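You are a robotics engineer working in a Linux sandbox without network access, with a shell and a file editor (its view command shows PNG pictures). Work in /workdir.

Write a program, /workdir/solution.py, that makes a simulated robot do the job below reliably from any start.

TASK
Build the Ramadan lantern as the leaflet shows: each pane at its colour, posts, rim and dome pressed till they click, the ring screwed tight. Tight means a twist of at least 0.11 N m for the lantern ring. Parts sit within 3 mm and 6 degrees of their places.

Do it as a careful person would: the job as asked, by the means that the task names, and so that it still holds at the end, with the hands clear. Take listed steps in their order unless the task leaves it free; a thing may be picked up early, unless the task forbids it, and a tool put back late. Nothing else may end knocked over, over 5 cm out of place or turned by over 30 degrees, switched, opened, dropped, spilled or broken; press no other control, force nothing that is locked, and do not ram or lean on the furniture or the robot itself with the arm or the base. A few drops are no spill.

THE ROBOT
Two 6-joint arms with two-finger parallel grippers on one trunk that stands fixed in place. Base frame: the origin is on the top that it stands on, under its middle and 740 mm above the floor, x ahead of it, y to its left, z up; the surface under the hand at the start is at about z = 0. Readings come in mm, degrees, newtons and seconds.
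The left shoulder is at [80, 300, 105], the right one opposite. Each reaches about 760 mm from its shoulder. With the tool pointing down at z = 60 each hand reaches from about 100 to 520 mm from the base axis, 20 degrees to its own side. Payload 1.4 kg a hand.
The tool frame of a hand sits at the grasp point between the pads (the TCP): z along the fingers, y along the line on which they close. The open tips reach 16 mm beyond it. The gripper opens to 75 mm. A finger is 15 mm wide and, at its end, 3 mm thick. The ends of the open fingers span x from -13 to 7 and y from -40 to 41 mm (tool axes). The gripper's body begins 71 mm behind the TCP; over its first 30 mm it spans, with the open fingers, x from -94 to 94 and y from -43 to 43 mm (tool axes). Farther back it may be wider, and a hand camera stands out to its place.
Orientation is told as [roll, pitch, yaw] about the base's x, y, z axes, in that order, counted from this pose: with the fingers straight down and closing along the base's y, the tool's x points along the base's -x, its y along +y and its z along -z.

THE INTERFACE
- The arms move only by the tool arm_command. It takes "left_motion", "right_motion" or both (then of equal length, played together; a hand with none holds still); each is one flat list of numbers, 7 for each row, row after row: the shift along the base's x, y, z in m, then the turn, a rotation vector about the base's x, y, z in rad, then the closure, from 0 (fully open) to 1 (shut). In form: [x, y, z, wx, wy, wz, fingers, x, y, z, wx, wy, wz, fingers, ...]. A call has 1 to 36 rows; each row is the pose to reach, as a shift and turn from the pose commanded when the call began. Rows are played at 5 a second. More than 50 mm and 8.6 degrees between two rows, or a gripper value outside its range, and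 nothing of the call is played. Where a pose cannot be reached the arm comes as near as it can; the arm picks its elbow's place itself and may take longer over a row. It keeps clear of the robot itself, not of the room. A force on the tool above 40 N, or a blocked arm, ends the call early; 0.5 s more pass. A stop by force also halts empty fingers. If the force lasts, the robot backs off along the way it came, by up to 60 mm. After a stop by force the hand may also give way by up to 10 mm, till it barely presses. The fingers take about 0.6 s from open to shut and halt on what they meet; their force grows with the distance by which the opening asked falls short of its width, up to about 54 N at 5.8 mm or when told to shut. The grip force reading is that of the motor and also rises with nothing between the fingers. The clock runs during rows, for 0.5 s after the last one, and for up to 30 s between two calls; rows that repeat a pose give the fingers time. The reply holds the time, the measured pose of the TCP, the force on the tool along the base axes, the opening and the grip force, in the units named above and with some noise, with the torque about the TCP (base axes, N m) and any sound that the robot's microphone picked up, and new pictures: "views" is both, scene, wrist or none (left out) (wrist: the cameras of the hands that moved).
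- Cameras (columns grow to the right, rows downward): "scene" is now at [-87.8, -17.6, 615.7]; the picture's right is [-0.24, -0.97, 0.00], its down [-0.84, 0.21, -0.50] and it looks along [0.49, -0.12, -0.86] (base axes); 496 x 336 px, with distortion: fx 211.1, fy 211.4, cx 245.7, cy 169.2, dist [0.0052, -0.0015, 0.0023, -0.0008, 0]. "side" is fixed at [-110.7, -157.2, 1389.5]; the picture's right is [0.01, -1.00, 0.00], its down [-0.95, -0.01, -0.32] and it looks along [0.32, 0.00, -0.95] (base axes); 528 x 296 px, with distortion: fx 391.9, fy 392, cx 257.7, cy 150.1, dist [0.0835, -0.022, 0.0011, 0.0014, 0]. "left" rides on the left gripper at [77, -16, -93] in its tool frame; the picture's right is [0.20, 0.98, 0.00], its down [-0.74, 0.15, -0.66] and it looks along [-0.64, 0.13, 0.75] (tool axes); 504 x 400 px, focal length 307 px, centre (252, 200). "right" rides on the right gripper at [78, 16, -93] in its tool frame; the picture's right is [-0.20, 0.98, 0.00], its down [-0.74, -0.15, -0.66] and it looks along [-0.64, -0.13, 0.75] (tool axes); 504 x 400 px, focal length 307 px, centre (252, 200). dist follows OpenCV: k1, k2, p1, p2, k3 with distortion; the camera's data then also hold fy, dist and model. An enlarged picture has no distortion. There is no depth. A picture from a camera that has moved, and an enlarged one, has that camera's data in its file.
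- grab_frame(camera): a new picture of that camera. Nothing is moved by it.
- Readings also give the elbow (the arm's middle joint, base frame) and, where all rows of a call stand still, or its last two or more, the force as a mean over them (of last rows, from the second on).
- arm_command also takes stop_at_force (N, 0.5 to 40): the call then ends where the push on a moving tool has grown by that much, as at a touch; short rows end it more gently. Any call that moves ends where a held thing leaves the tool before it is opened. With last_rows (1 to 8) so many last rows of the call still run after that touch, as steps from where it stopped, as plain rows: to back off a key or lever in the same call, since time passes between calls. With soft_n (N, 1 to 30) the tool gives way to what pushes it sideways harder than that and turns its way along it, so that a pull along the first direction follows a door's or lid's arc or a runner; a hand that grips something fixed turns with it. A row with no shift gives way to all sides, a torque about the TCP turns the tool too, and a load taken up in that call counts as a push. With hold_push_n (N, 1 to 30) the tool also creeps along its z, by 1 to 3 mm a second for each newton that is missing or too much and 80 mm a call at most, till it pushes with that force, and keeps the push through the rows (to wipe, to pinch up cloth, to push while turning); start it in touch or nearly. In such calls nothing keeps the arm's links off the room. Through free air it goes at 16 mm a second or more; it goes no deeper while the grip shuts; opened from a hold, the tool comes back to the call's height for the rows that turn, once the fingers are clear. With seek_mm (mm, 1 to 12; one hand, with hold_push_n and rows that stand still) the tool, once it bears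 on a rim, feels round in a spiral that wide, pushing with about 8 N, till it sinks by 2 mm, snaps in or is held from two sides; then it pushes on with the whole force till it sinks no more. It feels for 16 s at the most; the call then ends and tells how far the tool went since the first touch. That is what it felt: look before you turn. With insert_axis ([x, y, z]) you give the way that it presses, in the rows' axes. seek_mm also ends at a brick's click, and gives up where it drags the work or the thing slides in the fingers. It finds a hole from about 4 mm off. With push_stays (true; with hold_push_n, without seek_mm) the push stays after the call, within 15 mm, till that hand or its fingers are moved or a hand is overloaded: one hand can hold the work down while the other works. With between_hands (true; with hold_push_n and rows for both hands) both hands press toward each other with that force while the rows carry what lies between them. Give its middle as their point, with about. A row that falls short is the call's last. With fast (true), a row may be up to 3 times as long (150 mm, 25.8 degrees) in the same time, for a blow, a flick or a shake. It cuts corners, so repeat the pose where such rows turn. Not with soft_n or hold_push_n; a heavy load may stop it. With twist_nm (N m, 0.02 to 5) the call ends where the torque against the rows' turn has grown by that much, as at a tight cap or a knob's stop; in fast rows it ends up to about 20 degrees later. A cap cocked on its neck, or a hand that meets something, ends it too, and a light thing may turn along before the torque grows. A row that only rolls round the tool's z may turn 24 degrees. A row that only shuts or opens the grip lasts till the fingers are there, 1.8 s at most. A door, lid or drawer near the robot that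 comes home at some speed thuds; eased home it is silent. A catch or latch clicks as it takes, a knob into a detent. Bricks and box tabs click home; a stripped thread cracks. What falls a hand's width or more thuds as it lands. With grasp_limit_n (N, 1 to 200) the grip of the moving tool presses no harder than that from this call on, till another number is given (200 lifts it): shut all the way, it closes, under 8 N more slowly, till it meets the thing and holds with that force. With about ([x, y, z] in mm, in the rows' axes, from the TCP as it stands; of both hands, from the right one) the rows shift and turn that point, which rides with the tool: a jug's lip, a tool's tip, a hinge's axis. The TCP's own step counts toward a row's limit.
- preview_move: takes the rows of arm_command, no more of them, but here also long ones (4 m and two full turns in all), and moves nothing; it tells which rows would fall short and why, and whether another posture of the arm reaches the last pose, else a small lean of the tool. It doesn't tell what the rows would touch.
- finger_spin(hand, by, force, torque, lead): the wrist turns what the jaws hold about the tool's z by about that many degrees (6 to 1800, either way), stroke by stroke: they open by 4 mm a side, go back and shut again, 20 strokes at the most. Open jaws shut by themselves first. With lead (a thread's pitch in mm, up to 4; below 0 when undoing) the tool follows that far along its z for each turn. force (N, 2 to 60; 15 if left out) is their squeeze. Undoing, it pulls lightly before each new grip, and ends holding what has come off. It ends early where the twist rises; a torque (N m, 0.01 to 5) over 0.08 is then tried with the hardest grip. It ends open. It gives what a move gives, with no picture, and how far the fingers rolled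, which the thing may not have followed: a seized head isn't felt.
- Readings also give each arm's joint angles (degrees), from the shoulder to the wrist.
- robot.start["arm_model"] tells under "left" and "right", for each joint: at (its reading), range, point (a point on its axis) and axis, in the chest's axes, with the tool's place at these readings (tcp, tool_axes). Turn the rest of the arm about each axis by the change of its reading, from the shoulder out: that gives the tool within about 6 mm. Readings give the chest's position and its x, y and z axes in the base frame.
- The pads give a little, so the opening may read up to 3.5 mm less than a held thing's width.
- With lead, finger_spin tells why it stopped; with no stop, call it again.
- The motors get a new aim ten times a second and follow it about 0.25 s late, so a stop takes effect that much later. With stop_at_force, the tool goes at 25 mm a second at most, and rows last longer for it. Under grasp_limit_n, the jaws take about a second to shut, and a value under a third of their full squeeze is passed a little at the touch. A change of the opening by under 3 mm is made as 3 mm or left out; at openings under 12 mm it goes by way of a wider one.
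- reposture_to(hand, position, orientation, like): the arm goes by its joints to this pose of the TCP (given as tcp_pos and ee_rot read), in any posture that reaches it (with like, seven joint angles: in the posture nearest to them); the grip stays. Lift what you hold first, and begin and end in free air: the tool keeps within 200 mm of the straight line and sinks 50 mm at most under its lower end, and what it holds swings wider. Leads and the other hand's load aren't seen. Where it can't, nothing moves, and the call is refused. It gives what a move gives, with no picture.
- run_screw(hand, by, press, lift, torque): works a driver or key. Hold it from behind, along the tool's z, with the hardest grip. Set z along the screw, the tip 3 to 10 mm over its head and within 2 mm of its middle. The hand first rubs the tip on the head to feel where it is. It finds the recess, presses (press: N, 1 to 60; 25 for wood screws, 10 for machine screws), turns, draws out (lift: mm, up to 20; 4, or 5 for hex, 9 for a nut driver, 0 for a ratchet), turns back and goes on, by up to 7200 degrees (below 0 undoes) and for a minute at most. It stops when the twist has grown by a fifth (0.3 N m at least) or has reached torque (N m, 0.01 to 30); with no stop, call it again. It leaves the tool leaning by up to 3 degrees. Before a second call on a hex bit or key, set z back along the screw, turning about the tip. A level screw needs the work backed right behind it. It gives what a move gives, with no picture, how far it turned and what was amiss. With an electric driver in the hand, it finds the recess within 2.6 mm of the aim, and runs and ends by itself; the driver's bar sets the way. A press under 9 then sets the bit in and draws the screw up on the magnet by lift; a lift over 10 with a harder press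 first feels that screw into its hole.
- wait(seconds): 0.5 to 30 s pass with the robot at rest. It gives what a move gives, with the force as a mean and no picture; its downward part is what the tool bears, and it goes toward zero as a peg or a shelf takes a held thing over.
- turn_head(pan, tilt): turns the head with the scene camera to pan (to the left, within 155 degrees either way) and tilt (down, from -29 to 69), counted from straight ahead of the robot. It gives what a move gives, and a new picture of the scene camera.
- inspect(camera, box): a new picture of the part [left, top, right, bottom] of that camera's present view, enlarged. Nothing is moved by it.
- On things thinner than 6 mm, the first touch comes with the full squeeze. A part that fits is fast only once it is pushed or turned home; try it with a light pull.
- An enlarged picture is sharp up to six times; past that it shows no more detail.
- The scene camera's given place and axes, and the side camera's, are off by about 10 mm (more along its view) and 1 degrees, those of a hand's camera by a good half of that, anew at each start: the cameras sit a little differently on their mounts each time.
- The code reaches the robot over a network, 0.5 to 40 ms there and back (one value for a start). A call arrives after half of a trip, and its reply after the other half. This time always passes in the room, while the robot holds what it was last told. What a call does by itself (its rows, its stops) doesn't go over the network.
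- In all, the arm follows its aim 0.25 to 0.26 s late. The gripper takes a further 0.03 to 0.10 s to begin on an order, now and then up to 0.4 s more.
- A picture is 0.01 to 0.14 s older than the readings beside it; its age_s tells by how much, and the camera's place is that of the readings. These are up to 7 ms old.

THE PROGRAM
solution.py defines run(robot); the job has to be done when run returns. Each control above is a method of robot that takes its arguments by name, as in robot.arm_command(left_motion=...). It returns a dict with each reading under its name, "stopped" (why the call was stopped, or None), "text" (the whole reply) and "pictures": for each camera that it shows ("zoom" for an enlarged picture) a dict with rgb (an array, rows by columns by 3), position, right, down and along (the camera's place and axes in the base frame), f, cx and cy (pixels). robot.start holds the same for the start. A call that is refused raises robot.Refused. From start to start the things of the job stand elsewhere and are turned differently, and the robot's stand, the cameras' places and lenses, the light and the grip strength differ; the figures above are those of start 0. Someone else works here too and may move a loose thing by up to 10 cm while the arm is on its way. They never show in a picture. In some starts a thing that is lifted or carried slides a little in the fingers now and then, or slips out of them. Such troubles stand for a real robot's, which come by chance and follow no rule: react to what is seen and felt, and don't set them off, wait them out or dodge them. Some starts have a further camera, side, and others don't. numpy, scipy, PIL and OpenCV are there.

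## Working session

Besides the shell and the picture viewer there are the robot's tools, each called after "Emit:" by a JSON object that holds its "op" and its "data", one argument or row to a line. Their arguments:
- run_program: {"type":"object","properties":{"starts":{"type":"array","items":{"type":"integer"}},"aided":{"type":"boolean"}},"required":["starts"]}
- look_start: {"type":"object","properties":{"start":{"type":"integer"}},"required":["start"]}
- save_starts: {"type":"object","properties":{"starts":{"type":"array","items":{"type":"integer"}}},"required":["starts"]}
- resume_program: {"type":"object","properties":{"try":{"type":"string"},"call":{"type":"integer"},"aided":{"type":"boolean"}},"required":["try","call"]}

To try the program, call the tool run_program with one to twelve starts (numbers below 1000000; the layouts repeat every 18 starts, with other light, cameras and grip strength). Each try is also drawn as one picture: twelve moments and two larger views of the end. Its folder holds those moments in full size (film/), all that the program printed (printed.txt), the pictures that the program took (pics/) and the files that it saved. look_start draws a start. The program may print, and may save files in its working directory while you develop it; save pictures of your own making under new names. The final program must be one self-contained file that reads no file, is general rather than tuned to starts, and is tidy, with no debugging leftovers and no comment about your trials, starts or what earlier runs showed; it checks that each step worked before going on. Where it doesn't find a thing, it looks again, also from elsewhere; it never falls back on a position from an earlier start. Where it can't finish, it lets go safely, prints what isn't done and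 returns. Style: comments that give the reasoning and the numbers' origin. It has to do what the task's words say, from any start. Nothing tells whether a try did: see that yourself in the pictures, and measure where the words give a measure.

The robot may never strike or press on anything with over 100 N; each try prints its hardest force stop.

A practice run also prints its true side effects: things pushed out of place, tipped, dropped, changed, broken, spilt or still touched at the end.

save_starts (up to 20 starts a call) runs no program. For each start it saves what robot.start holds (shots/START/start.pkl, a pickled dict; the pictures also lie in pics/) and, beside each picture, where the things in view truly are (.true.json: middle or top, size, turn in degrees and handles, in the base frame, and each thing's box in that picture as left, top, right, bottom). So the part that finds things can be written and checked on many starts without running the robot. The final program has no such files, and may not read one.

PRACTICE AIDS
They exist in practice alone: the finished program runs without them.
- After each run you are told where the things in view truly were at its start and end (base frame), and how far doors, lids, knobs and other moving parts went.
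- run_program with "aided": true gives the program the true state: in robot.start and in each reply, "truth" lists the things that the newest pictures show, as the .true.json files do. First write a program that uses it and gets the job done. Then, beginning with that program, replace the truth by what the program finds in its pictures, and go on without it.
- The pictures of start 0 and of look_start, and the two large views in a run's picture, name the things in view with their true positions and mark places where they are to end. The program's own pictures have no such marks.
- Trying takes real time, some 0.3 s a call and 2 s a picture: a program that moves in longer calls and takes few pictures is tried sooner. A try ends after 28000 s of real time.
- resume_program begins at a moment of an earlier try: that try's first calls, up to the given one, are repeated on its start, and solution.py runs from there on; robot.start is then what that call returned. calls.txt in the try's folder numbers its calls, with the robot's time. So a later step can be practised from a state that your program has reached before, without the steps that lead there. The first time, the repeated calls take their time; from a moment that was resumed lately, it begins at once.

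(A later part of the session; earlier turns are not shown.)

```bash
cd /workdir && cat dev/body.py dev/parts.py dev/room.py
```

```text
# ---------------------------------------------------------------- the robot's own shape
# Measured in its pictures, in tool axes. A finger is a right-angled plate: its straight edge faces the
# camera at x = 7, its end is 12 mm wide at z = 16, and its far edge slopes away at about 45 degrees.

TIP = 16.0
FULL_OPENING = 75.0
CAMERA = {'left': np.array([77.0, -16.0, -93.0]), 'right': np.array([78.0, 16.0, -93.0])}


@functools.lru_cache(200)
def hand_model(opening):
    end = [(7, 0, TIP), (7, 2.8, TIP), (-4.6, 0, TIP), (-4.6, 2, TIP)]
    pad = [(7, 0, -7.7), (7, 6.85, -7.7), (-20.6, 0, -3), (-20.6, 2, -3)]
    neck = [(7, 2.4, -30), (7, 14, -30), (-46, 2.4, -30), (-46, 3, -30)]
    root = [(7, 3, -52), (7, 34, -52), (-92, 3, -42), (-92, 20, -52)]
    model = [Piece('dark', [(x, side * (y + opening / 2 + 0.1), z) for x, y, z in points], rough=rough)
             for side in (1, -1) for points, rough in ((end + pad, False), (pad + neck, False), (neck + root, True))]
    return model + [Piece('dark', block((-95, 12), (-43, 43), (-85, -48)), rough=True)]


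# The rest of the arm as boxes for the pictures, and as balls (x, y, z, radius) for keeping clear.
LINK_BOXES = [[Piece(None, block(*size), rough=True) for size in sizes] for sizes in (
    [((-60, 65), (-60, 60), (-105, 45))],
    [((-42, 42), (-48, 48), (-40, UPPER + 40))],
    [((-105, 40), (-58, 58), (-45, 90)), ((-100, -20), (-42, 42), (0, FORE + 40))],
    [((-82, 35), (-38, 38), (-30, 112))],
    [],
    [((-76, -12), (-32, 32), (-190, -85))])]
LINK_BALLS = [np.array(balls, float) for balls in (
    [(0, 0, -60, 58), (10, 0, 0, 60)],
    [(0, 0, z, 42) for z in (55, 110, 165, 215)],
    [(0, 0, 0, 58), (-55, 0, 35, 56)] + [(-60, 0, z, 42) for z in (95, 145, 195, 245)],
    [(-45, 0, 30, 36), (-47, 0, 76, 38), (0, 0, 45, 34)])]
TRUNK_BALLS, ARM_BALLS = sum(map(len, LINK_BALLS[:2])), sum(map(len, LINK_BALLS))


@functools.lru_cache(200)
def hand_balls(hand, opening):
    balls = []
    for z, thick, far in ((14.5, 3, -6), (10, 3.8, -10), (4.5, 4.8, -15), (-2, 6, -21), (-10, 8, -28),
                          (-20, 11, -37), (-31, 15, -52), (-44, 24, -92)):
        r = thick / 2
        balls += [(x, side * (opening / 2 + r), z, r) for x in np.linspace(7 - r, far + r, 5) for side in (1, -1)]
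    balls += [(x, y, -68, 17) for x in (-78, -54, -30, -5) for y in (-26, 0, 26)]
    balls += [(x, y, -55, 5) for x in (-90, -66, -42, -18, 7) for y in (-38, 38)]
    balls += [(x, y, -55, 5) for x in (-90, 7) for y in (-19, 0, 19)]
    balls += [(x, side * (opening / 2 + 16), -62, 12) for x in (-80, -42, -5) for side in (1, -1)]
    balls += [(-44, 0, z, 32) for z in (-105, -135, -165)]
    y = CAMERA[hand][1]
    return np.array(balls + [(5, y / 4, -112, 13), (30, y / 2, -110, 13), (55, y, -107, 13), (85, y, -102, 24)])


def arm_blockers(hand, q, opening):
    frames = links(hand, q)
    return list(zip(LINK_BOXES, frames)) + [(hand_model(round(opening)), frames[5])]


def arm_balls(hand, q, opening, load=None):
    """Centres (postures x balls x 3) and radii of the arm, the hand and, last, what it holds."""
    frames = links(hand, np.atleast_2d(q))
    tool = hand_balls(hand, round(opening))
    sets = LINK_BALLS + [tool if load is None else np.vstack([tool, load])]
    centres = [b[:, :3] @ np.swapaxes(T[:, :3, :3], 1, 2) + T[:, None, :3, 3]
               for b, T in zip(sets, frames[:4] + frames[5:])]
    return np.concatenate(centres, 1), np.concatenate([b[:, 3] for b in sets])


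# ---------------------------------------------------------------- the lantern's parts
# All sizes (mm) were measured in enlarged pictures of the parts. Each part's origin is the middle of its
# underside, and the corners of the six-sided ones lie on its x axis.

COLOURS = ('red', 'green', 'blue')
BASE_TOP, BASE_SIDE, WELL_FLOOR, WELL_SIDE = 30.4, 61.2, 16.3, 11.6     # the well is the candle's socket
SLOT_OUT, PIN_OUT, PIN_TOP = 48.9, 56.4, 38.0
PANE_HEIGHT, POST_HEIGHT, POST_PIN = 102.0, 90.0, 8.0
RIM_PLATE, COLLAR_TOP, COLLAR_OUT = 6.0, 16.0, 36.0
KNOB_TOP, STUD_TOP, CROWN_HEIGHT = 76.5, 98.0, 12.0
RING_LOOP = 32.4
RACK_PLACES = np.arange(100, -101, -40)
RACK_FLOOR = 5.0


def base_model(marks=()):
    model = [Piece('gold', lathe([(77, 0), (77, 5.8), (72.7, 16.4)], 6)),
             Piece('gold', lathe([(70.7, 16.4), (70.7, BASE_TOP)], 6))]
    for k, colour in enumerate(marks):
        model += [Piece(colour, block((52.85, 61.5), (-18, 18), (30.7,)), Z).placed(rz(60 * k + 30)),
                  Piece(colour, block((61.5,), (-18, 18), (18.6, 30.7)), X).placed(rz(60 * k + 30))]
    return model


def pane_model(colour):
    return [Piece(colour, block((-21, 21), (-2, 2), (0, PANE_HEIGHT)))]


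def six_walls(outer, inner, bottom, top):
    return [Piece('gold', np.vstack([circle(r, z, 6, 60 * k)[:2] for r in (outer, inner) for z in (bottom, top)]))
            for k in range(6)]


def dome_model():
    profile = np.array([(49.2, 12), (52.4, 18), (48.2, 32.6), (33.5, 48.4), (13.5, 61)])
    model = [Piece('gold', lathe([(49.2, 0), profile[0]], 6)), Piece('gold', lathe(profile, 6)),
             Piece('gold', lathe([(11.9, 61), (11.9, KNOB_TOP)])),
             Piece('gold', lathe([(2.8, KNOB_TOP), (2.8, STUD_TOP - 1), (1.8, STUD_TOP)], 16))]
    for band, size in ((1, 4.1), (2, 3.0)):     # a dark dot sits in the middle of each face of two bands
        low, high = (np.array([r * math.sqrt(0.75), 0, z]) for r, z in profile[band:band + 2])
        axes = np.array([Y, unit(high - low), np.cross(Y, unit(high - low))])
        dot = Piece('gap', circle(size, 0.3, 12) @ axes + (low + high) / 2, axes[2])
        model += [dot.placed(rz(30 + 60 * k)) for k in range(6)]
    return model


def ring_model():
    tube = apply(shifted(15.8) @ rx(90), circle(2.9, 0, 12))
    arc = Piece('gold', np.vstack([tube, apply(rz(15), tube)]))
    nut = [Piece('gold', lathe([(11.2, 0), (11.2, 11.4), (4, 17.4)], 24)),
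           Piece('gold face', circle(11.1, 0), -Z), Piece('bore', circle(3.4, 0, 16), -Z)]
    return nut + [arc.placed(shifted(z=RING_LOOP) @ rx(90) @ rz(15 * k)) for k in range(24)]


POST = [Piece('brass', lathe([(5.5, 0), (5.5, POST_HEIGHT)], 24)),
        Piece('brass', lathe([(2.3, POST_HEIGHT), (2.3, 95.5), (0.8, POST_HEIGHT + POST_PIN)], 12))]
CANDLE = [Piece('wax', lathe([(11, 0), (11, 53)])), Piece('white', circle(11, 53), Z)]
RIM = six_walls(69.25, 40.25, 0, RIM_PLATE) + six_walls(42.8, 40.25, RIM_PLATE, COLLAR_TOP)
CROWN = [Piece('teal', lathe([(12.7, 0), (17, 4.5), (17, CROWN_HEIGHT)]), rough=True),
         Piece('teal face', circle(17, CROWN_HEIGHT), Z), Piece('bore', circle(3.4, CROWN_HEIGHT, 16), Z)]
PANE_RACK = [Piece('wood', block((-32, 32), (-116.5, 116.5), (0, 22)))]
POST_RACK = [Piece('wood', block((-23.7, 23.7), (-118, 118), (0, 27.7)))]


# ---------------------------------------------------------------- things, and keeping clear of them

class Trouble(Exception):
    """A step has not worked."""


class Stopped(Trouble):
    """A move has ended early."""


class Thing:
    """Something in the room: its model, its pose T (None while unknown) and how unsure that is (mm)."""

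    def __init__(self, name, model, T=None, slack=0.0, turns=1):
        self.name, self.model, self.T, self.slack = name, model, T, slack
        self.alike = rz(np.arange(turns) * 360.0 / turns)       # the turns that leave it looking the same
        self.holder = self.seat = None      # the rack or the base that it stands in, and its pose there
        self.lumps = [q for q in model if q.normal is None]
        self.points = np.vstack([q.points for q in self.lumps])
        self.middle = (self.points.min(0) + self.points.max(0)) / 2

    def skin(self):
        """Points about 8 mm apart on its edges, which stand for it while it is carried."""
        ends = np.vstack([q.points[ConvexHull(q.points).simplices[:, :2]] for q in self.lumps])
        s = np.linspace(0, 1, 15)[:, None, None]
        points = (s * ends[:, 0] + (1 - s) * ends[:, 1]).reshape(-1, 3)
        return points[np.unique(np.round(points / 8), axis=0, return_index=True)[1]]

    def narrow(self, gaps, centres, radii):
        """Lower the gaps of these balls (centres 3 x n) where this thing is nearer than all before it."""
        local = self.T[:3, :3].T @ (centres - self.T[:3, 3:])
        near = np.flatnonzero(box_gap(local, self.points) - radii - self.slack < gaps)
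        if len(near):
            local = local[:, near]
            gaps[near] = np.minimum(gaps[near], np.min([q.gap(local) for q in self.lumps], 0) - radii[near] - self.slack)


def arms_apart(arm, postures, enough=60.0):
    """For each posture, the least gap (mm) between the two arms."""
    centres, radii = arm_balls(arm.hand, postures, arm.width, arm.load())
    gaps = np.full(centres.shape[:2], enough)
    radii = np.broadcast_to(radii * 1.15 + arm.slack + 10, gaps.shape)
    others, sizes = arm.other.balls()
    cloud = np.r_[others - sizes[:, None], others + sizes[:, None]]
    near = box_gap(centres.reshape(-1, 3).T, cloud).reshape(gaps.shape) - radii < enough
    if near.any():
        gaps[near] = np.minimum((cdist(others, centres[near]) - sizes[:, None]).min(0) - radii[near], enough)
    return gaps.min(1)


def clearance(arm, postures, opening=None, ignore=(), loaded=True, alone=False, enough=45.0):
    """For each posture, the least gap (mm) between this arm, with what it holds, and everything else."""
    centres, radii = arm_balls(arm.hand, postures, arm.width if opening is None else opening, arm.load() if loaded else None)
    count, hand = len(centres), slice(ARM_BALLS, None)
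    gaps = np.full(centres.shape[:2], enough)
    # The robot itself refuses poses in which the hand folds to within about 20 mm of its own shoulder.
    for k in range(TRUNK_BALLS):
        apart = np.sqrt(np.sum((centres[:, hand] - centres[:, k, None]) ** 2, 2))
        gaps[:, hand] = np.minimum(gaps[:, hand], apart - radii[hand] - radii[k] - 15)
    radii = radii * 1.15 + arm.slack        # the bigger a piece of the arm, the less exactly it is known
    gaps[:, hand] = np.minimum(gaps[:, hand], centres[:, hand, 2] - radii[hand] - arm.cell.floor)
    gaps, centres, radii = gaps.ravel(), centres.reshape(-1, 3).T.copy(), np.tile(radii, count)
    for thing in arm.cell.obstacles():
        if thing not in ignore:
            thing.narrow(gaps, centres, radii)
    return np.minimum(gaps.reshape(count, -1).min(1), enough if alone else arms_apart(arm, postures))


def stride(hand, postures):
    """Length of each step along these postures: that of the TCP, or of a point 300 mm from the turning axis."""
    T = fk(hand, postures)
    cos = (np.einsum('nij,nij->n', T[1:, :3, :3], T[:-1, :3, :3]) - 1) / 2
    return np.maximum(np.linalg.norm(np.diff(T[:, :3, 3], axis=0), axis=1), 300 * np.arccos(np.clip(cos, -1, 1)))


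def leg(hand, a, b, step):
    """Postures from a to b, about step mm apart, and how far along each lies."""
    length = stride(hand, np.linspace(a, b, 7)).sum()
    n = int(length / step) + 2
    return np.linspace(a, b, n), np.linspace(0, length, n)


def route(arm, goal, wanted=22.0):
    """Postures through which the arm gets to the goal, keeping the wanted gap (mm) except near its two ends.

    If the straight way in joint angles is blocked, the shortest way over a cloud of free postures is taken."""
    ends = np.array([arm.joints, goal])
    room = np.minimum(clearance(arm, ends), wanted) - 1.5

    def free(a, b):
        postures, _ = leg(arm.hand, a, b, 10.0)
        away = np.abs(postures[:, None] - ends).max(2)
        return np.all(clearance(arm, postures) > np.minimum((room + 1.2 * away).min(1), wanted))

    if free(*ends):
        return ends
    chance = np.random.default_rng(0)
    for count in (80, 240, 500):
        near = fk(arm.hand, ends[np.arange(count) % 2])
        near[:, :3, 3] += chance.normal((-15, 0, 50), (35, 35, 40), (count, 3)) * chance.uniform(0.3, 1.5, (count, 1))
        near = ik(arm.hand, near)
        between = ends[0] + chance.uniform(0, 1, (count, 1)) * (ends[1] - ends[0]) \
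            + chance.normal((0, -12, -5, -8, 0, 0), (15, 15, 15, 20, 12, 15), (count, 6))
        nodes = np.vstack([near, between])
        nodes = nodes[arm.margin(nodes) > 3]
        nodes = np.vstack([ends, nodes[clearance(arm, nodes) > wanted + 3]])
        length = cdist(nodes * [3, 3, 3, 2, 2, 1], nodes * [3, 3, 3, 2, 2, 1]) + 25
        length[0, 1] = length[1, 0] = np.inf
        known = set()
        for _ in range(300):
            total, before = dijkstra(length, indices=0, return_predecessors=True)
            if np.isinf(total[1]):
                break
            way = [1]
            while way[0]:
                way.insert(0, before[way[0]])
            for i, j in zip(way, way[1:]):
                if (i, j) not in known and not free(nodes[i], nodes[j]):
                    length[i, j] = length[j, i] = np.inf
                    break
                known.add((i, j))
            else:
                return nodes[way]
    if wanted > 8:
        return route(arm, goal, wanted / 2)
    raise Trouble('the %s arm finds no free way' % arm.hand)


def viewpoints(arm, target, distances, count=500, turns=70.0, tilts=(0, 55)):
    """Free postures in which this hand's camera has the target in the clear upper part of its picture."""
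    chance = np.random.default_rng(1)
    toward = heading(target[:2] - (60, 300 * SIDE[arm.hand]))
    T = rz(toward + chance.uniform(-turns, turns, count)) @ ry(-chance.uniform(*tilts, count)) \
        @ rx(chance.uniform(-0.3, 0.3, count) * turns) @ DOWN
    ahead = apply(arm.mount, chance.uniform(*distances, (count, 1)) * unit((0, -0.3, 1)))
    T[:, :3, 3] = target - np.einsum('nij,nj->ni', T[:, :3, :3], ahead)
    postures = ik(arm.hand, T)
    postures = postures[arm.margin(postures) > 5]
    return postures[clearance(arm, postures) > 12] if len(postures) else postures
```

```bash
cd /workdir && cat dev/arm.py dev/cell.py
```

```text
# ---------------------------------------------------------------- driving a soft arm
# Both figures were read off the arm: the stiffness from how far it trails under a known push, the
# friction from how far a command has to reverse before a joint follows.

STIFFNESS = np.array([80.0, 80, 80, 10, 10, 10])        # N m per rad
FRICTION = np.array([0.3, 0.5, 0.55, 0.45, 0.42, 0.35])     # degrees
# What is wrong with an arm's readings, as first guess and spread: each joint's offset and play
# (degrees), its flex (degrees per N m), and the camera's seat (mm, degrees).
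ERRORS = np.r_[[0.0] * 6, [0.13] * 6, [0, 0.07, 0.03, 0.4, 0.6, 0], [0.0] * 6]
SPREAD = np.r_[[1.5] * 3, [3.0] * 3, [0.08] * 6, [0.01, 0.04, 0.04, 0.2, 0.2, 0.2], [6.0] * 3, [1.0] * 3]
MASSES = ((1, 1.2, (0, 0, 170)), (2, 0.9, (-50, 0, 140)), (3, 0.45, (0, 0, 60)), (5, 0.9, (-35, 0, -110)))


def torques(hand, q, link, point, force):
    """The torque (N m) at each joint from a force (N) on a point of this link."""
    frames = links(hand, q)
    at = frames[link] @ np.r_[point, 1.0]
    return np.stack([np.sum(f[..., :3, axis] * np.cross(at[..., :3] - f[..., :3, 3], force), -1) * (j <= link)
                     for j, (f, axis) in enumerate(zip(frames[:5] + frames[4:5], (2, 1, 1, 1, 0, 2)))], -1) / 1000


def weight_torques(hand, q):
    return sum(torques(hand, q, link, point, -9.81 * mass * Z) for link, mass, point in MASSES)


def misreading(errors, lag, load):
    """True minus read joint angles; lag (-1 to 1) tells to which side each joint's play is taken up."""
    return errors[:6] - errors[6:12] * lag + errors[12:18] * load


def camera_pose(pic):
    return pose(Rot.from_matrix(np.array([pic['right'], pic['down'], pic['along']]).T).as_matrix(), pic['position'])


class Arm:
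    """One arm. All poses and joint angles that go in or come out are true ones, not readings."""

    def __init__(self, cell, hand):
        self.cell, self.hand, self.other = cell, hand, None
        self.errors, self.slack = ERRORS.copy(), 20.0
        self.lag, self.side, self.sag, self.free_sag = np.zeros((4, 6))
        self.closure, self.held, self.grip, self.push = 0.0, None, None, np.zeros(6)
        self.take(cell.robot.start)
        self.aim = fk(hand, self.q)
        self.mount = inv(self.aim) @ camera_pose(cell.robot.start['pictures'][hand])

    def take(self, reply):
        roll, pitch, yaw = reply[self.hand + '_ee_rot']
        self.q = ik(self.hand, shifted(*reply[self.hand + '_tcp_pos']) @ rz(yaw) @ ry(pitch) @ rx(roll) @ DOWN)
        self.width = float(reply[self.hand + '_width'])

    @property
    def joints(self):
        return self.q + misreading(self.errors, self.lag, weight_torques(self.hand, self.q) - self.push)

    @property
    def T(self):
        return fk(self.hand, self.joints)

    def camera(self, joints, errors=None):
        return fk(self.hand, joints) @ self.mount @ small((self.errors if errors is None else errors)[18:])

    def margin(self, joints):
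        return margin(joints - self.errors[:6])

    def load(self):
        return np.c_[apply(self.grip, self.held.skin), np.zeros(len(self.held.skin))] if self.held else None

    def balls(self):
        centres, radii = arm_balls(self.hand, self.joints, self.width, self.load())
        return centres[0], radii + self.slack

    def torques(self, wrench, point=(0, 0, 0)):
        """The joint torques that put this force (N) and moment (N m), in base axes, on a point of the tool."""
        force, moment = np.asarray(wrench[:3], float), np.asarray(wrench[3:], float)
        moment = moment + np.cross(self.T[:3, :3] @ point, force) / 1000
        return np.r_[force / 1000, moment] @ jacobian(self.hand, self.joints)

    def wrench(self, point=(0, 0, 0)):
        """The force and moment that the joints' springs now put on a point of the tool, beyond their friction."""
        lead = ik(self.hand, self.aim) - self.q - self.sag - FRICTION * self.side
        return np.linalg.solve(np.array([self.torques(w, point) for w in np.eye(6)]).T, np.radians(lead) * STIFFNESS)

    def relax(self, rows=4):
        """Take the push off, where the tool stands."""
        self.follow([self.joints] * rows, push=np.linspace(self.push, 0 * self.push, rows + 1)[1:], touching=True, rest=2)

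    def follow(self, path, push=0.0, rest=2, touching=False, leeway=0.8, **options):
        """Play a path of postures, one to a row.

        The command runs ahead of each joint by its friction and by the sag that was last seen in free air.
        push holds joint torques to exert, for all rows or for each: it is asked for as a lead on the springs."""
        path = np.atleast_2d(path)
        push = np.broadcast_to(push, path.shape)
        sides = [self.side]
        for step in np.diff(np.vstack([self.joints, path]), axis=0):
            sides.append(np.clip(sides[-1] + step / 0.08, -1, 1))
        sides = np.array(sides[1:])
        reads = path - misreading(self.errors, sides, weight_torques(self.hand, path) - push)
        orders = reads + FRICTION * sides + self.sag + np.degrees(push / STIFFNESS)
        orders = np.clip(orders, LIMITS[:, 0] + 0.5, LIMITS[:, 1] - 0.5)
        rows = [ik(self.hand, self.aim)]
        for order in orders:
            parts = int(stride(self.hand, np.array([rows[-1], order]))[0] / 40) + 1
            rows += list(np.linspace(rows[-1], order, parts + 1)[1:])
        rows = fk(self.hand, np.array(rows[1:] + rows[-1:] * rest))
        before = self.q
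        for batch in np.array_split(rows, math.ceil(len(rows) / 36)):
            motion = [float(x) for T in batch for x in
                      (*(T[:3, 3] - self.aim[:3, 3]) / 1000, *turn_between(self.aim, T), self.closure)]
            reply = self.cell.call('arm_command', **{self.hand + '_motion': motion}, **options)
            self.aim = batch[-1]
            if reply['stopped'] or 'out of reach' in reply['text']:
                # The command has been cut back to somewhere unknown. The force reading tells how far it leads.
                wrench = -np.r_[reply[self.hand + '_contact_force'], reply[self.hand + '_ft_torque']]
                lead = np.degrees(self.torques(wrench) / STIFFNESS) * (not reply['stopped'])
                self.aim, self.push = fk(self.hand, self.q + lead), np.zeros(6)
                raise Stopped('the %s arm fell short: %s' % (self.hand, reply['stopped'] or 'out of reach'))
        # The motors went along the plan, bent so that it ends where they were read; the play trails them.
        went = reads + (self.q - reads[-1]) * np.linspace(0, 1, len(reads) + 1)[1:, None]
        for step in np.diff(np.vstack([before, went]), axis=0):
            self.lag = np.clip(self.lag + step / np.maximum(self.errors[6:12], 0.03), -1, 1)
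        self.side, self.push = sides[-1], push[-1]
        if not touching:
            self.sag = np.clip(orders[-1] - self.q - FRICTION * self.side, self.free_sag - leeway, self.free_sag + leeway)

    def travel(self, goal, parking=False):
        """Go to a posture or pose by a free way, slowly where it is tight and at the way's corners."""
        goal = goal if goal.ndim == 1 else ik(self.hand, goal)
        if self.margin(goal) < 0:
            raise Trouble('the %s arm cannot reach its goal' % self.hand)
        if arms_apart(self, np.linspace(self.joints, goal, 8)[1:]).min() < 30 and not parking:
            self.other.park()
        way, path = route(self, goal), []
        for a, b in zip(way, way[1:]):
            postures, along = leg(self.hand, a, b, 6.0)
            speed = np.minimum(0.6 * clearance(self, postures), 0.7 * np.minimum(along, along[-1] - along))
            rows = np.r_[0, np.cumsum(np.diff(along) / np.clip(speed[1:] + 5, 6, 36))]
            share = np.interp(np.linspace(0, rows[-1], int(rows[-1]) + 2)[1:], rows, np.linspace(0, 1, len(rows)))
            path += list(a + share[:, None] * (b - a))
        self.follow(path, leeway=3.0)
        self.free_sag = self.sag

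    def park(self):
        """Go high above this arm's own side of the table, out of the other's way."""
        home = ik(self.hand, shifted(230, 300 * SIDE[self.hand], 240) @ ry(-25) @ DOWN)
        if np.abs(self.joints - home).max() > 5:
            self.travel(home, parking=True)

    def line(self, *goals, step=5.0, push=0.0, **options):
        """Move the tool straight from pose to pose, so many mm to a row, while the push changes evenly."""
        poses = [self.T]
        for goal in goals:
            start = poses[-1]
            shift, spin = goal[:3, 3] - start[:3, 3], turn_between(start, goal)
            n = int(max(norm(shift), 100 * norm(spin)) / step) + 1
            poses += [pose(turn(spin * k / n) @ start[:3, :3], start[:3, 3] + shift * k / n) for k in range(1, n + 1)]
        path = ik(self.hand, np.array(poses[1:]))
        if self.margin(path).min() < -2:
            raise Trouble('the %s arm cannot follow a straight line there' % self.hand)
        self.follow(path, np.linspace(self.push, np.broadcast_to(push, 6), len(path) + 1)[1:], **options)

    def settle(self, goal, point=(0, 0, 0), within=0.8, tries=3):
        """Correct in free air until this point of the tool is where the goal pose has it."""
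        for _ in range(tries):
            if norm(apply(self.T, point) - apply(goal, point)) < within:
                break
            self.line(goal)

    def fingers(self, opening, **options):
        """Set the opening (mm; 0 is the full squeeze) while the arm's command stays as it is."""
        self.closure = float(np.clip(1 - opening / FULL_OPENING, 0, 1))
        motion = [0.0] * 6 + [self.closure]
        self.cell.call('arm_command', **{self.hand + '_motion': motion}, **options)     # the row waits for the fingers


# ---------------------------------------------------------------- the robot as a whole, and its calibration

MAST = [Piece(None, lathe([(45, 0), (45, 25)], 8), rough=True), Piece(None, block((-22, 22), (-22, 22), (0, 700)), rough=True)]


class Cell:
    """The robot, what it knows of the room, and the pictures by which it has measured its own errors."""

    def __init__(self, robot):
        self.robot, self.things = robot, [Thing('mast', MAST, shifted(-10), 5.0)]
        self.arms = {hand: Arm(self, hand) for hand in SIDE}
        self.left, self.right = self.arms.values()
        self.left.other, self.right.other = self.right, self.left
        self.lens = dict(robot.start['pictures'])
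        self.base = Thing('base', base_model(), turns=6)
        self.things.append(self.base)
        self.floor = 100.0      # until the table has been searched, the hands stay above anything on it
        self.head_error, self.sightings, self.marks = np.zeros(6), [], []
        self.heard = ''

    def obstacles(self):
        return [t for t in self.things if t.T is not None and t not in (self.left.held, self.right.held)]

    def parts_in(self, holder):
        return [t for t in self.things if t.holder is holder]

    def put(self, thing, T):
        """Note where a thing is; what stands in it goes with it."""
        thing.T, thing.slack = T, 0.0
        for part in self.parts_in(thing):
            part.T = T @ part.seat

    def set_in(self, part, holder, seat):
        part.holder, part.seat, part.T = holder, seat, holder.T @ seat

    def whole(self, thing):
        """The model of a thing with all that stands in it."""
        return thing.model + [q.placed(part.seat) for part in self.parts_in(thing) for q in part.model]

    def call(self, control, **arguments):
        try:
            reply = getattr(self.robot, control)(**arguments)
        except self.robot.Refused as refusal:
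            raise Trouble('%s was refused: %s' % (control, refusal))
        self.heard += str(reply.get('heard', ''))
        if 'left_tcp_pos' in reply:
            for arm in self.arms.values():
                arm.take(reply)
                if arm.held:
                    arm.held.T = arm.T @ arm.grip
        return reply

    def camera(self, name):
        if name == 'scene':
            return camera_pose(self.lens[name]) @ small(self.head_error)
        return self.arms[name].camera(self.arms[name].joints)

    def look(self, name, points=None, border=8.0, box=None):
        """A picture from this camera, enlarged (up to six times) so that it just shows the points."""
        lens = self.lens[name]
        size = np.array(lens['rgb'].shape[1::-1])
        if points is not None:
            d = apply(inv(self.camera(name)), points)
            depth = np.maximum(d[:, 2:], 30.0)
            low = np.clip((lens['f'] * (d[:, :2] - border) / depth).min(0) + (lens['cx'], lens['cy']), 0, size)
            high = np.clip((lens['f'] * (d[:, :2] + border) / depth).max(0) + (lens['cx'], lens['cy']), 0, size)
            half = size * np.clip(((high - low) / size).max(), 1 / 6, 1) / 2
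            middle = np.clip((low + high) / 2, half, size - half)
            box = np.r_[middle - half, middle + half]
        box = [int(round(x)) for x in ((0, 0, *size) if box is None else box)]
        pic = self.call('inspect', camera=name, box=box)['pictures']['zoom']
        if name != 'scene':     # the camera's place has more digits than the tool's reading
            arm = self.arms[name]
            arm.q = ik(name, camera_pose(pic) @ inv(arm.mount))
            if arm.held:
                arm.held.T = arm.T @ arm.grip
        blockers = [b for a in self.arms.values()
                    for b in arm_blockers(a.hand, a.joints, a.width)[-1 if a.hand == name else 0:]]
        view = View(pic, self.camera(name), blockers)
        view.name = name
        view.readings = None if name == 'scene' else (arm.q, arm.lag, weight_torques(name, arm.q) - arm.push)
        return view

    def posed(self, name, readings, errors):
        """Where a camera was at these readings, if the robot has these errors."""
        if name == 'scene':
            return camera_pose(self.lens[name]) @ small(errors[name])
        q, lag, load = readings
        return self.arms[name].camera(q + misreading(errors[name], lag, load), errors[name])

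    def sight(self, view, found, mark):
        """Keep a fitted pose for the calibration: that of a numbered flat thing, or (None) of the hand's own fingers."""
        floor = np.r_[[0.3] * 3, [0.001] * 3]
        weights = np.linalg.cholesky(np.linalg.inv(0.3 * found.cov + np.diag(floor ** 2))).T
        self.sightings.append((view.name, view.readings, inv(view.T) @ found.T, weights, mark))

    def calibrate(self):
        """Find the errors of both arms and the head, and the marks' places, that agree best with all sightings."""
        def unpack(x):
            return {'left': x[:24], 'right': x[24:48], 'scene': x[48:54]}, x[54:].reshape(-1, 3)

        def misfit(x, sighting):
            errors, marks = unpack(x)
            name, readings, seen, weights, mark = sighting
            if mark is None:
                off = inv(self.arms[name].mount @ small(errors[name][18:]) @ seen)
            else:
                off = inv(self.posed(name, readings, errors) @ seen) @ shifted(*marks[mark][:2]) @ rz(marks[mark][2])
            return weights @ (sixes(off) * np.r_[1, 1, 1, np.radians([1, 1, 1])])

        x = np.r_[self.left.errors, self.right.errors, self.head_error, np.ravel(self.marks)]
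        guess = np.r_[ERRORS, ERRORS, np.zeros(6), x[54:]]
        spread = np.r_[SPREAD, SPREAD, 8, 8, 15, 1, 1, 1, np.full(len(x) - 54, 1e3)]
        own = {'left': range(24), 'right': range(24, 48), 'scene': range(48, 54)}
        for _ in range(3):
            H, g = np.diag(spread ** -2.0), (guess - x) / spread ** 2
            for sighting in self.sightings:
                mark = sighting[-1]
                used = [*own[sighting[0]], *([] if mark is None else range(54 + 3 * mark, 57 + 3 * mark))]
                r = misfit(x, sighting)
                J = np.array([misfit(x + 1e-3 * np.eye(len(x))[k], sighting) - r for k in used]).T / 1e-3
                trust = 1 / (1 + r @ r / 100) if len(self.sightings) > 8 else 1.0
                H[np.ix_(used, used)] += trust * J.T @ J
                g[used] -= trust * J.T @ r
            x = x + np.linalg.solve(H, g)
        errors, marks = unpack(x)
        self.left.errors, self.right.errors, self.head_error, self.marks = *errors.values(), list(marks)
        return [norm(misfit(x, sighting)) for sighting in self.sightings]


def measure_fingers(cell, arm):
    """See where the open fingers are in the hand's own camera, which ties that camera to the fingertips."""
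    view = cell.look(arm.hand, box=(126, 60, 378, 260))
    view.blockers = []
    model = hand_model(round(arm.width))
    found = fit([view], model, arm.T, 6, 0.5, search=16, reach=5)
    found = fit([view], model, found.T, 3, 0.5)
    if found.good(0.7):
        cell.sight(view, found, None)
    return found.good(0.7)


def calibrate_arm(cell, arm, base, count):
    """Look at the base from postures as unlike as possible, and learn the arm's errors as the views come in."""
    visited, seen, fingers = [arm.joints], 0, False
    for _ in range(2 * count):
        choices = viewpoints(arm, apply(base.T, (0, 0, 20)), (190, 400))
        if seen >= count or not len(choices):
            break
        unlike = cdist(choices, visited).min(1)
        visited.append(choices[np.argmax(unlike) if seen else np.argmin(np.abs(unlike - 30))])
        arm.travel(visited[-1])
        fingers = fingers or measure_fingers(cell, arm)
        doubt = 45.0 if seen < 3 else 15.0
        view = cell.look(arm.hand, apply(base.T, base.points), doubt)
        found = fit([view], base.model, base.T, doubt, doubt / 7, search=doubt, reach=7)
        found = fit([view], base.model, found.T, 10, 3)
        if found.good(0.55, 80):
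            seen += 1
            cell.sight(view, found, len(cell.marks) - 1)
            cell.calibrate()
            base.T = shifted(*cell.marks[-1][:2]) @ rz(cell.marks[-1][2])
        note('calib', arm.hand, arm.joints, found.share, found.count, cell.marks[-1], view=view, items=[(base.model, found.T)])
    if seen < 3 or not fingers:
        raise Trouble('the %s hand cannot be calibrated' % arm.hand)
    arm.slack = 0.0
```

```bash
cd /workdir && cat dev/skills.py dev/steps.py
```

```text
# ---------------------------------------------------------------- looking at a part, taking it, bringing it in

def others(cell, *things):
    """What may stand in the way of a look at these things."""
    return [(t.model, t.T) for t in cell.things if t.T is not None and t not in things and t.lumps[0].colour]


def lantern_model(cell, parts):
    """The base with these built-in parts. Panes and candle stand loosely, so nothing is measured by them."""
    model = list(cell.base.model)
    for part in parts:
        for q in part.model:
            colour = 'gold' if q.colour == 'brass' else q.colour
            model.append(Piece(colour, q.points, q.normal, q.rough or colour in COLOURS + ('wax', 'white')).placed(part.seat))
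    return model


def lantern_body(cell, without=None):
    parts = [part for part in cell.parts_in(cell.base) if part is not without]
    return Body(lantern_model(cell, parts), cell.base.T, (3, 3, 2), (0.6, 0.6, 1.2), blockers=others(cell, cell.base, *parts))


def see(arm, thing, search=12.0, shift=(10, 10, 2), tilt=(0.7, 0.7, 10)):
    """Look at a thing with this hand's camera and, if it is about where it was, put its pose right."""
    cell = arm.cell
    model, blockers = cell.whole(thing), others(cell, thing, *cell.parts_in(thing))
    view = cell.look(arm.hand, apply(thing.T, np.vstack([q.points for q in model])), search + 6)
    found = fit([view], model, thing.T, shift, tilt, search, pose(p=thing.T[:3, 3]), blockers)
    note('see', thing.name, found.T, sixes(inv(thing.T) @ found.T), found.share, found.count, view=view, items=[(model, found.T)], blockers=blockers)
    if found.good(0.45):
        cell.put(thing, found.T)
    return found.good(0.45)


def look_over(arm, thing, distances, **doubt):
    """Go to the nearest posture that shows the whole thing from above and aslant, and put its pose right."""
    target = apply(thing.T, thing.middle)
    choices = viewpoints(arm, target, distances, turns=45, tilts=(0, 35))
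    if not len(choices):
        raise Trouble('the %s arm cannot look at the %s' % (arm.hand, thing.name))
    arm.travel(choices[np.argmin(np.linalg.norm(choices - arm.joints, axis=1))])
    return see(arm, thing, **doubt)


def held_at(point, tilt, pad=(2, 0, 8)):
    """Tool poses that point along a part's x, tilted so far, and have this point of it on this spot of the pads."""
    return shifted(*point) @ ry(-np.asarray(tilt, float)) @ DOWN @ shifted(*-np.array(pad, float))


def ease(arm, poses, opening, ignore):
    """How comfortably the empty arm takes each of these tool poses: joint range to spare plus room."""
    postures = ik(arm.hand, poses)
    spare = arm.margin(postures)
    score = np.full(spare.shape, -np.inf)
    if np.any(spare > 2):
        room = clearance(arm, postures[spare > 2], opening, ignore, loaded=False, alone=True)
        score[spare > 2] = np.where(room > 0, np.minimum(spare[spare > 2], 14) + np.minimum(room, 12), -np.inf)
    return score


def approach(T, distance):
    """The tool pose so far before a grasp: between straight up and straight back along the fingers."""
    away = np.asarray(Z - 0.6 * T[..., :3, 2])
    out = np.array(T)
    out[..., :3, 3] += distance * away / np.linalg.norm(away, axis=-1, keepdims=True)
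    return out


def choose_grasp(arms, part, grasps, costs, opening, lift, goals, hover):
    """The arm, the turn of the part and the grasp with which both taking it and setting it down are easiest.

    Returns the arm, the part's pose so turned, and the tool's pose on the part."""
    best = (-np.inf,)
    for arm in arms:
        take = (part.T @ part.alike)[:, None] @ grasps
        take = np.min([ease(arm, T, opening, [part]) for T in (take, approach(take, 40), shifted(z=lift) @ take)], 0)
        usable = np.isfinite(take).any(0)
        leave = goals[:, None] @ grasps[usable]
        leave = np.min([ease(arm, T, opening, [part]) for T in (leave, shifted(z=hover) @ leave)], 0)
        # Other things being equal, the wrist is best left unrolled.
        roll = np.abs(ik(arm.hand, (part.T @ part.alike)[:, None] @ grasps[usable])[..., 5])
        score = take[:, usable] + leave.max(0) - costs[usable] - 0.03 * roll
        if score.size and score.max() > best[0]:
            i, j = np.unravel_index(np.argmax(score), score.shape)
            best = (score.max(), arm, part.T @ part.alike[i], grasps[usable][j])
    if len(best) == 1:
        raise Trouble('no hand can take the %s and bring it to its place' % part.name)
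    note('grasp', part.name, best[0], best[1].hand, best[3])
    return best[1:]


def easiest(arm, goals, hover, opening):
    """Of the poses that are all the same for the held part, the one that the arm reaches best."""
    tools = goals @ inv(arm.grip)
    score = np.min([ease(arm, T, opening, [arm.held]) for T in (tools, shifted(z=hover) @ tools)], 0)
    if np.isinf(score.max()):
        raise Trouble('the %s cannot be brought to its place as it is held' % arm.held.name)
    return np.argmax(score - 0.03 * np.abs(ik(arm.hand, tools)[:, 5]))


def take(arm, part, grasp, opening, width, lift, bear=0.0, **doubt):
    """Come up to a part, looking at it on the way, close on it and lift it."""
    arm.closure = 1 - opening / FULL_OPENING
    arm.travel(approach(part.T @ grasp, 40))
    if not see(arm, part, **doubt):
        raise Trouble('the %s is not where it was' % part.name)
    arm.line(approach(part.T @ grasp, 14))
    see(arm, part, **{**doubt, 'search': 0})
    if bear:
        arm.settle(shifted(z=9) @ part.T @ grasp, (2, 0, 16))
        arm.line(shifted(z=-bear) @ part.T @ grasp, step=3, touching=True)
    else:
        arm.settle(part.T @ grasp, (2, 0, 8), 1.5, 2)
    before = inv(arm.T) @ part.T
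    note('at grasp', sixes(inv(part.T @ grasp) @ arm.T))
    arm.fingers(0)
    note('closed', arm.width, DBG['last'][arm.hand + '_gripper_force'])
    if not max(width - 5.0, 1.0) < arm.width < width + 2.5:
        arm.fingers(opening)
        arm.line(approach(arm.T, 40))
        raise Trouble('the fingers missed the %s' % part.name)
    # The pads have centred the part between them and turned it flat against them.
    meant = inv(grasp)
    off = sixes(before @ grasp)
    part.holder = None
    arm.held, arm.grip = part, small(off * [1, 0, 1, 0, 1, 0]) @ meant
    arm.line(shifted(z=lift) @ arm.T)
    note('lifted', arm.width)


def facing(camera, target):
    return angle(target - camera[:3, 3], camera[:3, :3] @ (0, -0.2, 1)) < 25


def watch(arm, target):
    """See to it that a second camera has this spot in view, past the lantern and across the holding hand's own view.

    That is the head's or the other hand's where they are, if they will do; else the other hand goes to a better place."""
    cell, other = arm.cell, arm.other
    choices = np.vstack([other.joints, other.joints, viewpoints(other, target, (190, 330), 1200, 80, (15, 75))])
    blockers = others(cell, arm.held) + arm_blockers(arm.hand, arm.joints, arm.width)
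    spots, own = target + np.vstack([circle(7, 2, 6), circle(7, 18, 6)]), unit((target - cell.camera(arm.hand)[:3, 3])[:2])
    cameras = other.camera(choices)
    cameras[0] = cell.camera('scene')
    sight = target - cameras[:, :3, 3]
    sight /= np.linalg.norm(sight, axis=1, keepdims=True)
    score = np.abs(sight[:, 0] * own[1] - sight[:, 1] * own[0]) - np.abs(sight[:, 2] + 0.5) \
        - 0.003 * np.linalg.norm(choices - other.joints, axis=1) + 0.02 * np.minimum(arms_apart(other, choices), 50)
    score[:2] += 0.5, 0.3 if facing(cameras[1], target) else -9
    shortlist = np.union1d(np.argsort(-score)[:60], [0, 1])
    shown = np.array([1 - hidden(T[:3, 3], spots, blockers).mean() for T in cameras[shortlist]])
    for best in shortlist[np.argsort(-score[shortlist] - 2.5 * shown)[:3]]:
        note('watch', best, len(choices), sight[best], score[best], shown[list(shortlist).index(best)])
        try:
            return best < 2 or other.travel(choices[best], parking=True)
        except Trouble:
            pass


def measure(arm, part, search=0.0):
    """See the part and the lantern in the same pictures, so that no error of the arm comes between them.

    One camera tells little of a slide along its line of sight, so all three look. Returns the part's fit."""
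    cell = arm.cell
    lantern, loose = lantern_body(cell, part), 2.0 if search else 1.0
    around = apply(cell.base.T, np.vstack([q.points for q in lantern.model if not q.rough]))
    points = np.vstack([apply(part.T, part.points), around[around[:, 2] > part.T[2, 3] - 125]])
    near = cell.look(arm.hand, points)
    if part is arm.held:
        body = Body(part.model, part.T, loose * np.array([1.3, 0.4, 1.3]), loose * np.array([0.5, 1.3, 0.5]),
                    arm.T @ shifted(2, 0, 8), others(cell, part))
    else:
        fit_together([(near, lantern, None)], 8)
        cell.put(cell.base, lantern.T)
        lantern, body = lantern_body(cell, part), Body(part.model, part.T, (1, 1, 3), (1.5, 1.5, 6), blockers=others(cell, part))
    sights = [(near, lantern, None), (near, body, None)]
    for name in ['scene'] + [arm.other.hand] * facing(cell.camera(arm.other.hand), points.mean(0)):
        far, seen = cell.look(name, points), lantern_body(cell, part)
        fit_together([(far, seen, None)], 8)
        note('  far', name, seen.x[:3], seen.share, seen.count)
        if seen.good(0.5, 50):
            far.place(inv(seen.motion) @ far.T)
            sights.append((far, body, lantern))
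    fit_together(sights, search)
    note('lantern', lantern.x[:3], np.degrees(lantern.x[3:]), lantern.share, lantern.count)
    note('held', body.x[:3], np.degrees(body.x[3:]), body.share, body.count, 'rel', inv(lantern.T) @ body.T)
    for v, _, _ in sights[2:]: v.place(lantern.motion @ v.T)
    cell.put(cell.base, lantern.T)
    for v, _, _ in sights[1:]: note('  ', view=v, items=[(part.model, body.T, others(cell, part)), (lantern.model, lantern.T, lantern.blockers)])
    if body.good(0.3) and part is arm.held:
        part.T, arm.grip = body.T, inv(arm.T) @ body.T
    return body


def tool_for(arm, place):
    """The tool pose that has the held part at this pose on the base."""
    return arm.cell.base.T @ place @ inv(arm.grip)


def offset(arm, place):
    """Shift (mm) and turn (degrees) of the held part from this pose on the base."""
    return sixes(inv(arm.cell.base.T @ place) @ arm.T @ arm.grip)


def let_go(arm, opening):
    part = arm.held
    arm.held = None
    arm.fingers(opening)
    arm.line(approach(arm.T, 35))
    return part


# ---------------------------------------------------------------- the steps of the leaflet

def drag(arm, goal):
    """Slide the pinched base to the goal. It takes about 7 N, which the arm is asked for beforehand."""
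    base, centre = arm.held, arm.grip[:3, 3]
    force, moment = 5.0, 0.0
    for _ in range(16):
        way, spin = (goal[:3, 3] - base.T[:3, 3]) * (1, 1, 0), wrap(heading(goal[:, 0]) - heading(base.T[:, 0]))
        left = max(norm(way), 2 * abs(spin))
        note('drag', base.T, left, force, moment, arm.width, DBG['last'][arm.hand + '_contact_force'])
        if left < 8:
            break
        share = min(1.0, 30 / left)
        there = shifted(*base.T[:2, 3] + share * way[:2]) @ rz(heading(base.T[:, 0]) + share * spin)
        arm.line(there @ inv(arm.grip), push=arm.torques(np.r_[force * way / left, 0, 0, moment], centre), touching=True)
        wrench = arm.wrench(centre)
        force, moment = np.clip(wrench[:3] @ unit(way), 3, 14), np.clip(wrench[5], -0.7, 0.7)
    arm.relax()


# Where to try next (mm) when a part bears on the edge of its opening.
NUDGES = [(0, 0), (0, 0)] + [tuple(p[:2]) for p in circle(2.5, 0, 3)]


def bring(arm, place, point=(0, 0, 0)):
    """Carry the held part to this pose on the base, and get the other hand to watch this point of it."""
    arm.travel(tool_for(arm, place))
    watch(arm, apply(arm.cell.base.T @ place, point))
    if not measure(arm, arm.held, 6).good(0.3):
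        raise Trouble('the %s is not seen in the hand' % arm.held.name)


def hover(arm, place, point=(0, 0, 0)):
    """Bring this point of the held part to where it is at this pose on the base, going by fresh pictures."""
    arm.line(tool_for(arm, place))
    for _ in range(3):
        measure(arm, arm.held)
        miss = norm(apply(arm.held.T, point) - apply(arm.cell.base.T @ place, point))
        arm.settle(tool_for(arm, place), apply(arm.grip, point), tries=2)
        note('hover', miss, offset(arm, place))
        if miss < 3.0:
            break


def pecks(arm, entry, point=(0, 0, 0), depth=4.5):
    """Lower the held part into an opening, which it meets at the pose entry; where it bears, rub it round lightly.

    Yields each time that the part has sunk in, and goes on trying for as long as it is asked to."""
    def sunk():
        return (apply(arm.cell.base.T @ entry, point) - apply(arm.held.T, point))[2]

    for nudge in NUDGES:
        there = shifted(*nudge) @ entry
        hover(arm, shifted(z=3) @ there, point)
        arm.line(tool_for(arm, shifted(z=-depth) @ there), step=2, touching=True)
        note('peck', nudge, sunk(), offset(arm, entry), DBG['last'][arm.hand + '_contact_force'])
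        for radius in (1.6, 3.2):
            if sunk() < 0.45 * depth:
                round_trip = np.vstack([circle(radius, -depth, 8), (radius, 0, -depth), (0, 0, -depth)])
                arm.line(*[tool_for(arm, shifted(*p) @ there) for p in round_trip], step=2, touching=True)
                note('rub', radius, sunk(), offset(arm, entry), DBG['last'][arm.hand + '_contact_force'])
        if sunk() > 0.45 * depth:
            yield
        arm.line(shifted(z=max(4 + sunk(), 2)) @ arm.T, step=3, touching=True)
    raise Trouble('the %s finds no way into its place' % arm.held.name)


def fetch(cell, arms, part, grasps, costs, opening, width, lift, seat, height, **doubt):
    """Take the part with the hand and grasp that suit its seat. Returns the arm and the seat, turned to suit it."""
    arm, part.T, grasp = choose_grasp(arms, part, grasps, costs, opening, lift, cell.base.T @ seat @ part.alike, height)
    take(arm, part, grasp, opening, width, lift, **doubt)
    cell.heard = ''
    return arm, seat @ part.alike[easiest(arm, cell.base.T @ seat @ part.alike, height, opening)]


def press(arm, seat, point, forces):
    """Press the held part straight down at this point of it, harder and harder, until it clicks."""
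    for force in forces:
        there = shifted(z=-max(offset(arm, seat)[2], 0) - 1) @ arm.T
        arm.line(there, step=1, push=arm.torques(np.r_[-force * Z, 0, 0, 0], apply(arm.grip, point)), touching=True)
        note('press', force, arm.cell.heard, offset(arm, seat), DBG['last'][arm.hand + '_contact_force'], arm.width)
        if 'snap' in arm.cell.heard:
            break
    arm.relax()
    return 'snap' in arm.cell.heard


def leave(arm, seat, opening):
    """Let go of the part and see that it sits in its place."""
    part = let_go(arm, opening)
    arm.cell.set_in(part, arm.cell.base, seat)
    found = measure(arm, part)
    note('LEFT', part.name, sixes(inv(part.T) @ found.T), found.share)


def set_candle(cell, candle):
    tilts = np.array([10, 20, 30, 40, 50.0])
    arm, seat = fetch(cell, cell.arms.values(), candle, held_at((0, 0, 44), tilts), 0.3 * tilts, 44, 22, 30,
                      shifted(z=WELL_FLOOR), 35)
    bring(arm, shifted(z=35) @ seat)
    next(pecks(arm, shifted(z=10) @ seat))
    arm.line(tool_for(arm, shifted(z=-4) @ seat), step=2, touching=True)
    leave(arm, seat, 40)


def set_pane(cell, pane, slot):
    tilts = np.array([15, 20, 25, 30, 35, 40, 50.0])
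    arm, seat = fetch(cell, cell.arms.values(), pane, held_at((0, 0, PANE_HEIGHT - 12), tilts), 0.4 * tilts, 22, 4, 30,
                      rz(60 * slot + 30) @ shifted(SLOT_OUT, 0, WELL_FLOOR) @ rz(90), 30, search=14, shift=(4, 4, 2), tilt=(2, 2, 3))

    def slanted(along, height, slant=6.0):
        return seat @ shifted(21 + along, 0, height) @ ry(slant) @ shifted(-21)

    top, corner = BASE_TOP - WELL_FLOOR, (21, 0, 0)
    bring(arm, shifted(z=32) @ seat)
    next(pecks(arm, slanted(-3, top - 0.5), corner))
    arm.line(*[tool_for(arm, T) for T in (slanted(4, top - 4.5), slanted(4, top - 4.5, 0), slanted(0, top - 8, 0))], step=2, touching=True)
    note('upright', offset(arm, seat), DBG['last'][arm.hand + '_contact_force'])
    arm.line(tool_for(arm, shifted(z=-3) @ seat), step=2, touching=True)
    leave(arm, seat, 14)


def set_post(cell, post, corner):
    tilts = np.array([10, 15, 20, 25, 30, 35.0])
    grasps = on_axis(POST_HEIGHT, tilts)
    arm, seat = fetch(cell, cell.arms.values(), post, grasps, 0.4 * tilts, 9, 4.6, 30,
                      rz(60 * corner) @ shifted(PIN_OUT, 0, BASE_TOP), 15, bear=2.0, search=14, shift=(4, 4, 2), tilt=(1.5, 1.5, 0.1))
    outward = seat[:3, 3] * (1, 1, 0) / PIN_OUT
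    bring(arm, shifted(*(14 * outward + 15 * Z)) @ seat)
    for _ in pecks(arm, shifted(z=PIN_TOP - BASE_TOP) @ seat):
        if press(arm, seat, (0, 0, 0), (12, 24)):
            break
    leave(arm, seat, 12)


def set_rim(cell, rim):
    tilts = np.array([10, 20, 30, 40.0])
    grasps = np.vstack([held_at((0, side * COLLAR_OUT, RIM_PLATE + 1.5), tilts, (7, 0, TIP)) for side in (1, -1)])
    arm, seat = fetch(cell, cell.arms.values(), rim, grasps, 0.4 * np.tile(tilts, 2), 16, 2.5, 30,
                      shifted(z=BASE_TOP + POST_HEIGHT), 18)
    bring(arm, shifted(z=18) @ seat)
    for _ in pecks(arm, shifted(z=POST_PIN) @ seat):
        if press(arm, seat, arm.held.T[:3, :3].T @ (apply(arm.T, (3, 0, 12)) - arm.held.T[:3, 3]), (5, 10, 15, 20, 25, 30)):
            break
        raise Trouble('no snap')
    leave(arm, seat, 14)


def on_axis(height, tilts):
    """Grasps on a round part with the fingertips' low corners at this height."""
    return held_at((0, 0, height + 4 * np.tan(np.radians(tilts))), tilts, (3, 0, TIP))


def set_dome(cell, dome):
    tilts = np.array([25, 30, 35, 40, 45.0])
    grasps = (rz(np.arange(0, 60, 20))[:, None] @ on_axis(63, tilts)).reshape(-1, 4, 4)
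    arm, seat = fetch(cell, cell.arms.values(), dome, grasps, 0.4 * np.tile(tilts, 3), 44, 23.8, 30,
                      shifted(z=BASE_TOP + POST_HEIGHT + RIM_PLATE), 20)
    bring(arm, shifted(z=20) @ seat)
    for _ in pecks(arm, shifted(z=COLLAR_TOP - RIM_PLATE) @ seat):
        if press(arm, seat, (0, 0, 0), (5, 10, 15, 20, 25, 30)):
            break
        raise Trouble('no snap')
    leave(arm, seat, 40)


def set_crown(cell, crown):
    tilts = np.array([30, 35, 40, 45.0])
    arm, seat = fetch(cell, cell.arms.values(), crown, on_axis(2.5, tilts), 0.4 * tilts, 54, 34, 30,
                      cell.dome.seat @ shifted(z=KNOB_TOP), 30)
    bring(arm, shifted(z=30) @ seat)
    next(pecks(arm, shifted(z=STUD_TOP - KNOB_TOP) @ seat))
    arm.line(tool_for(arm, shifted(z=-2) @ seat), step=2.5, touching=True)
    leave(arm, seat, 46)
```

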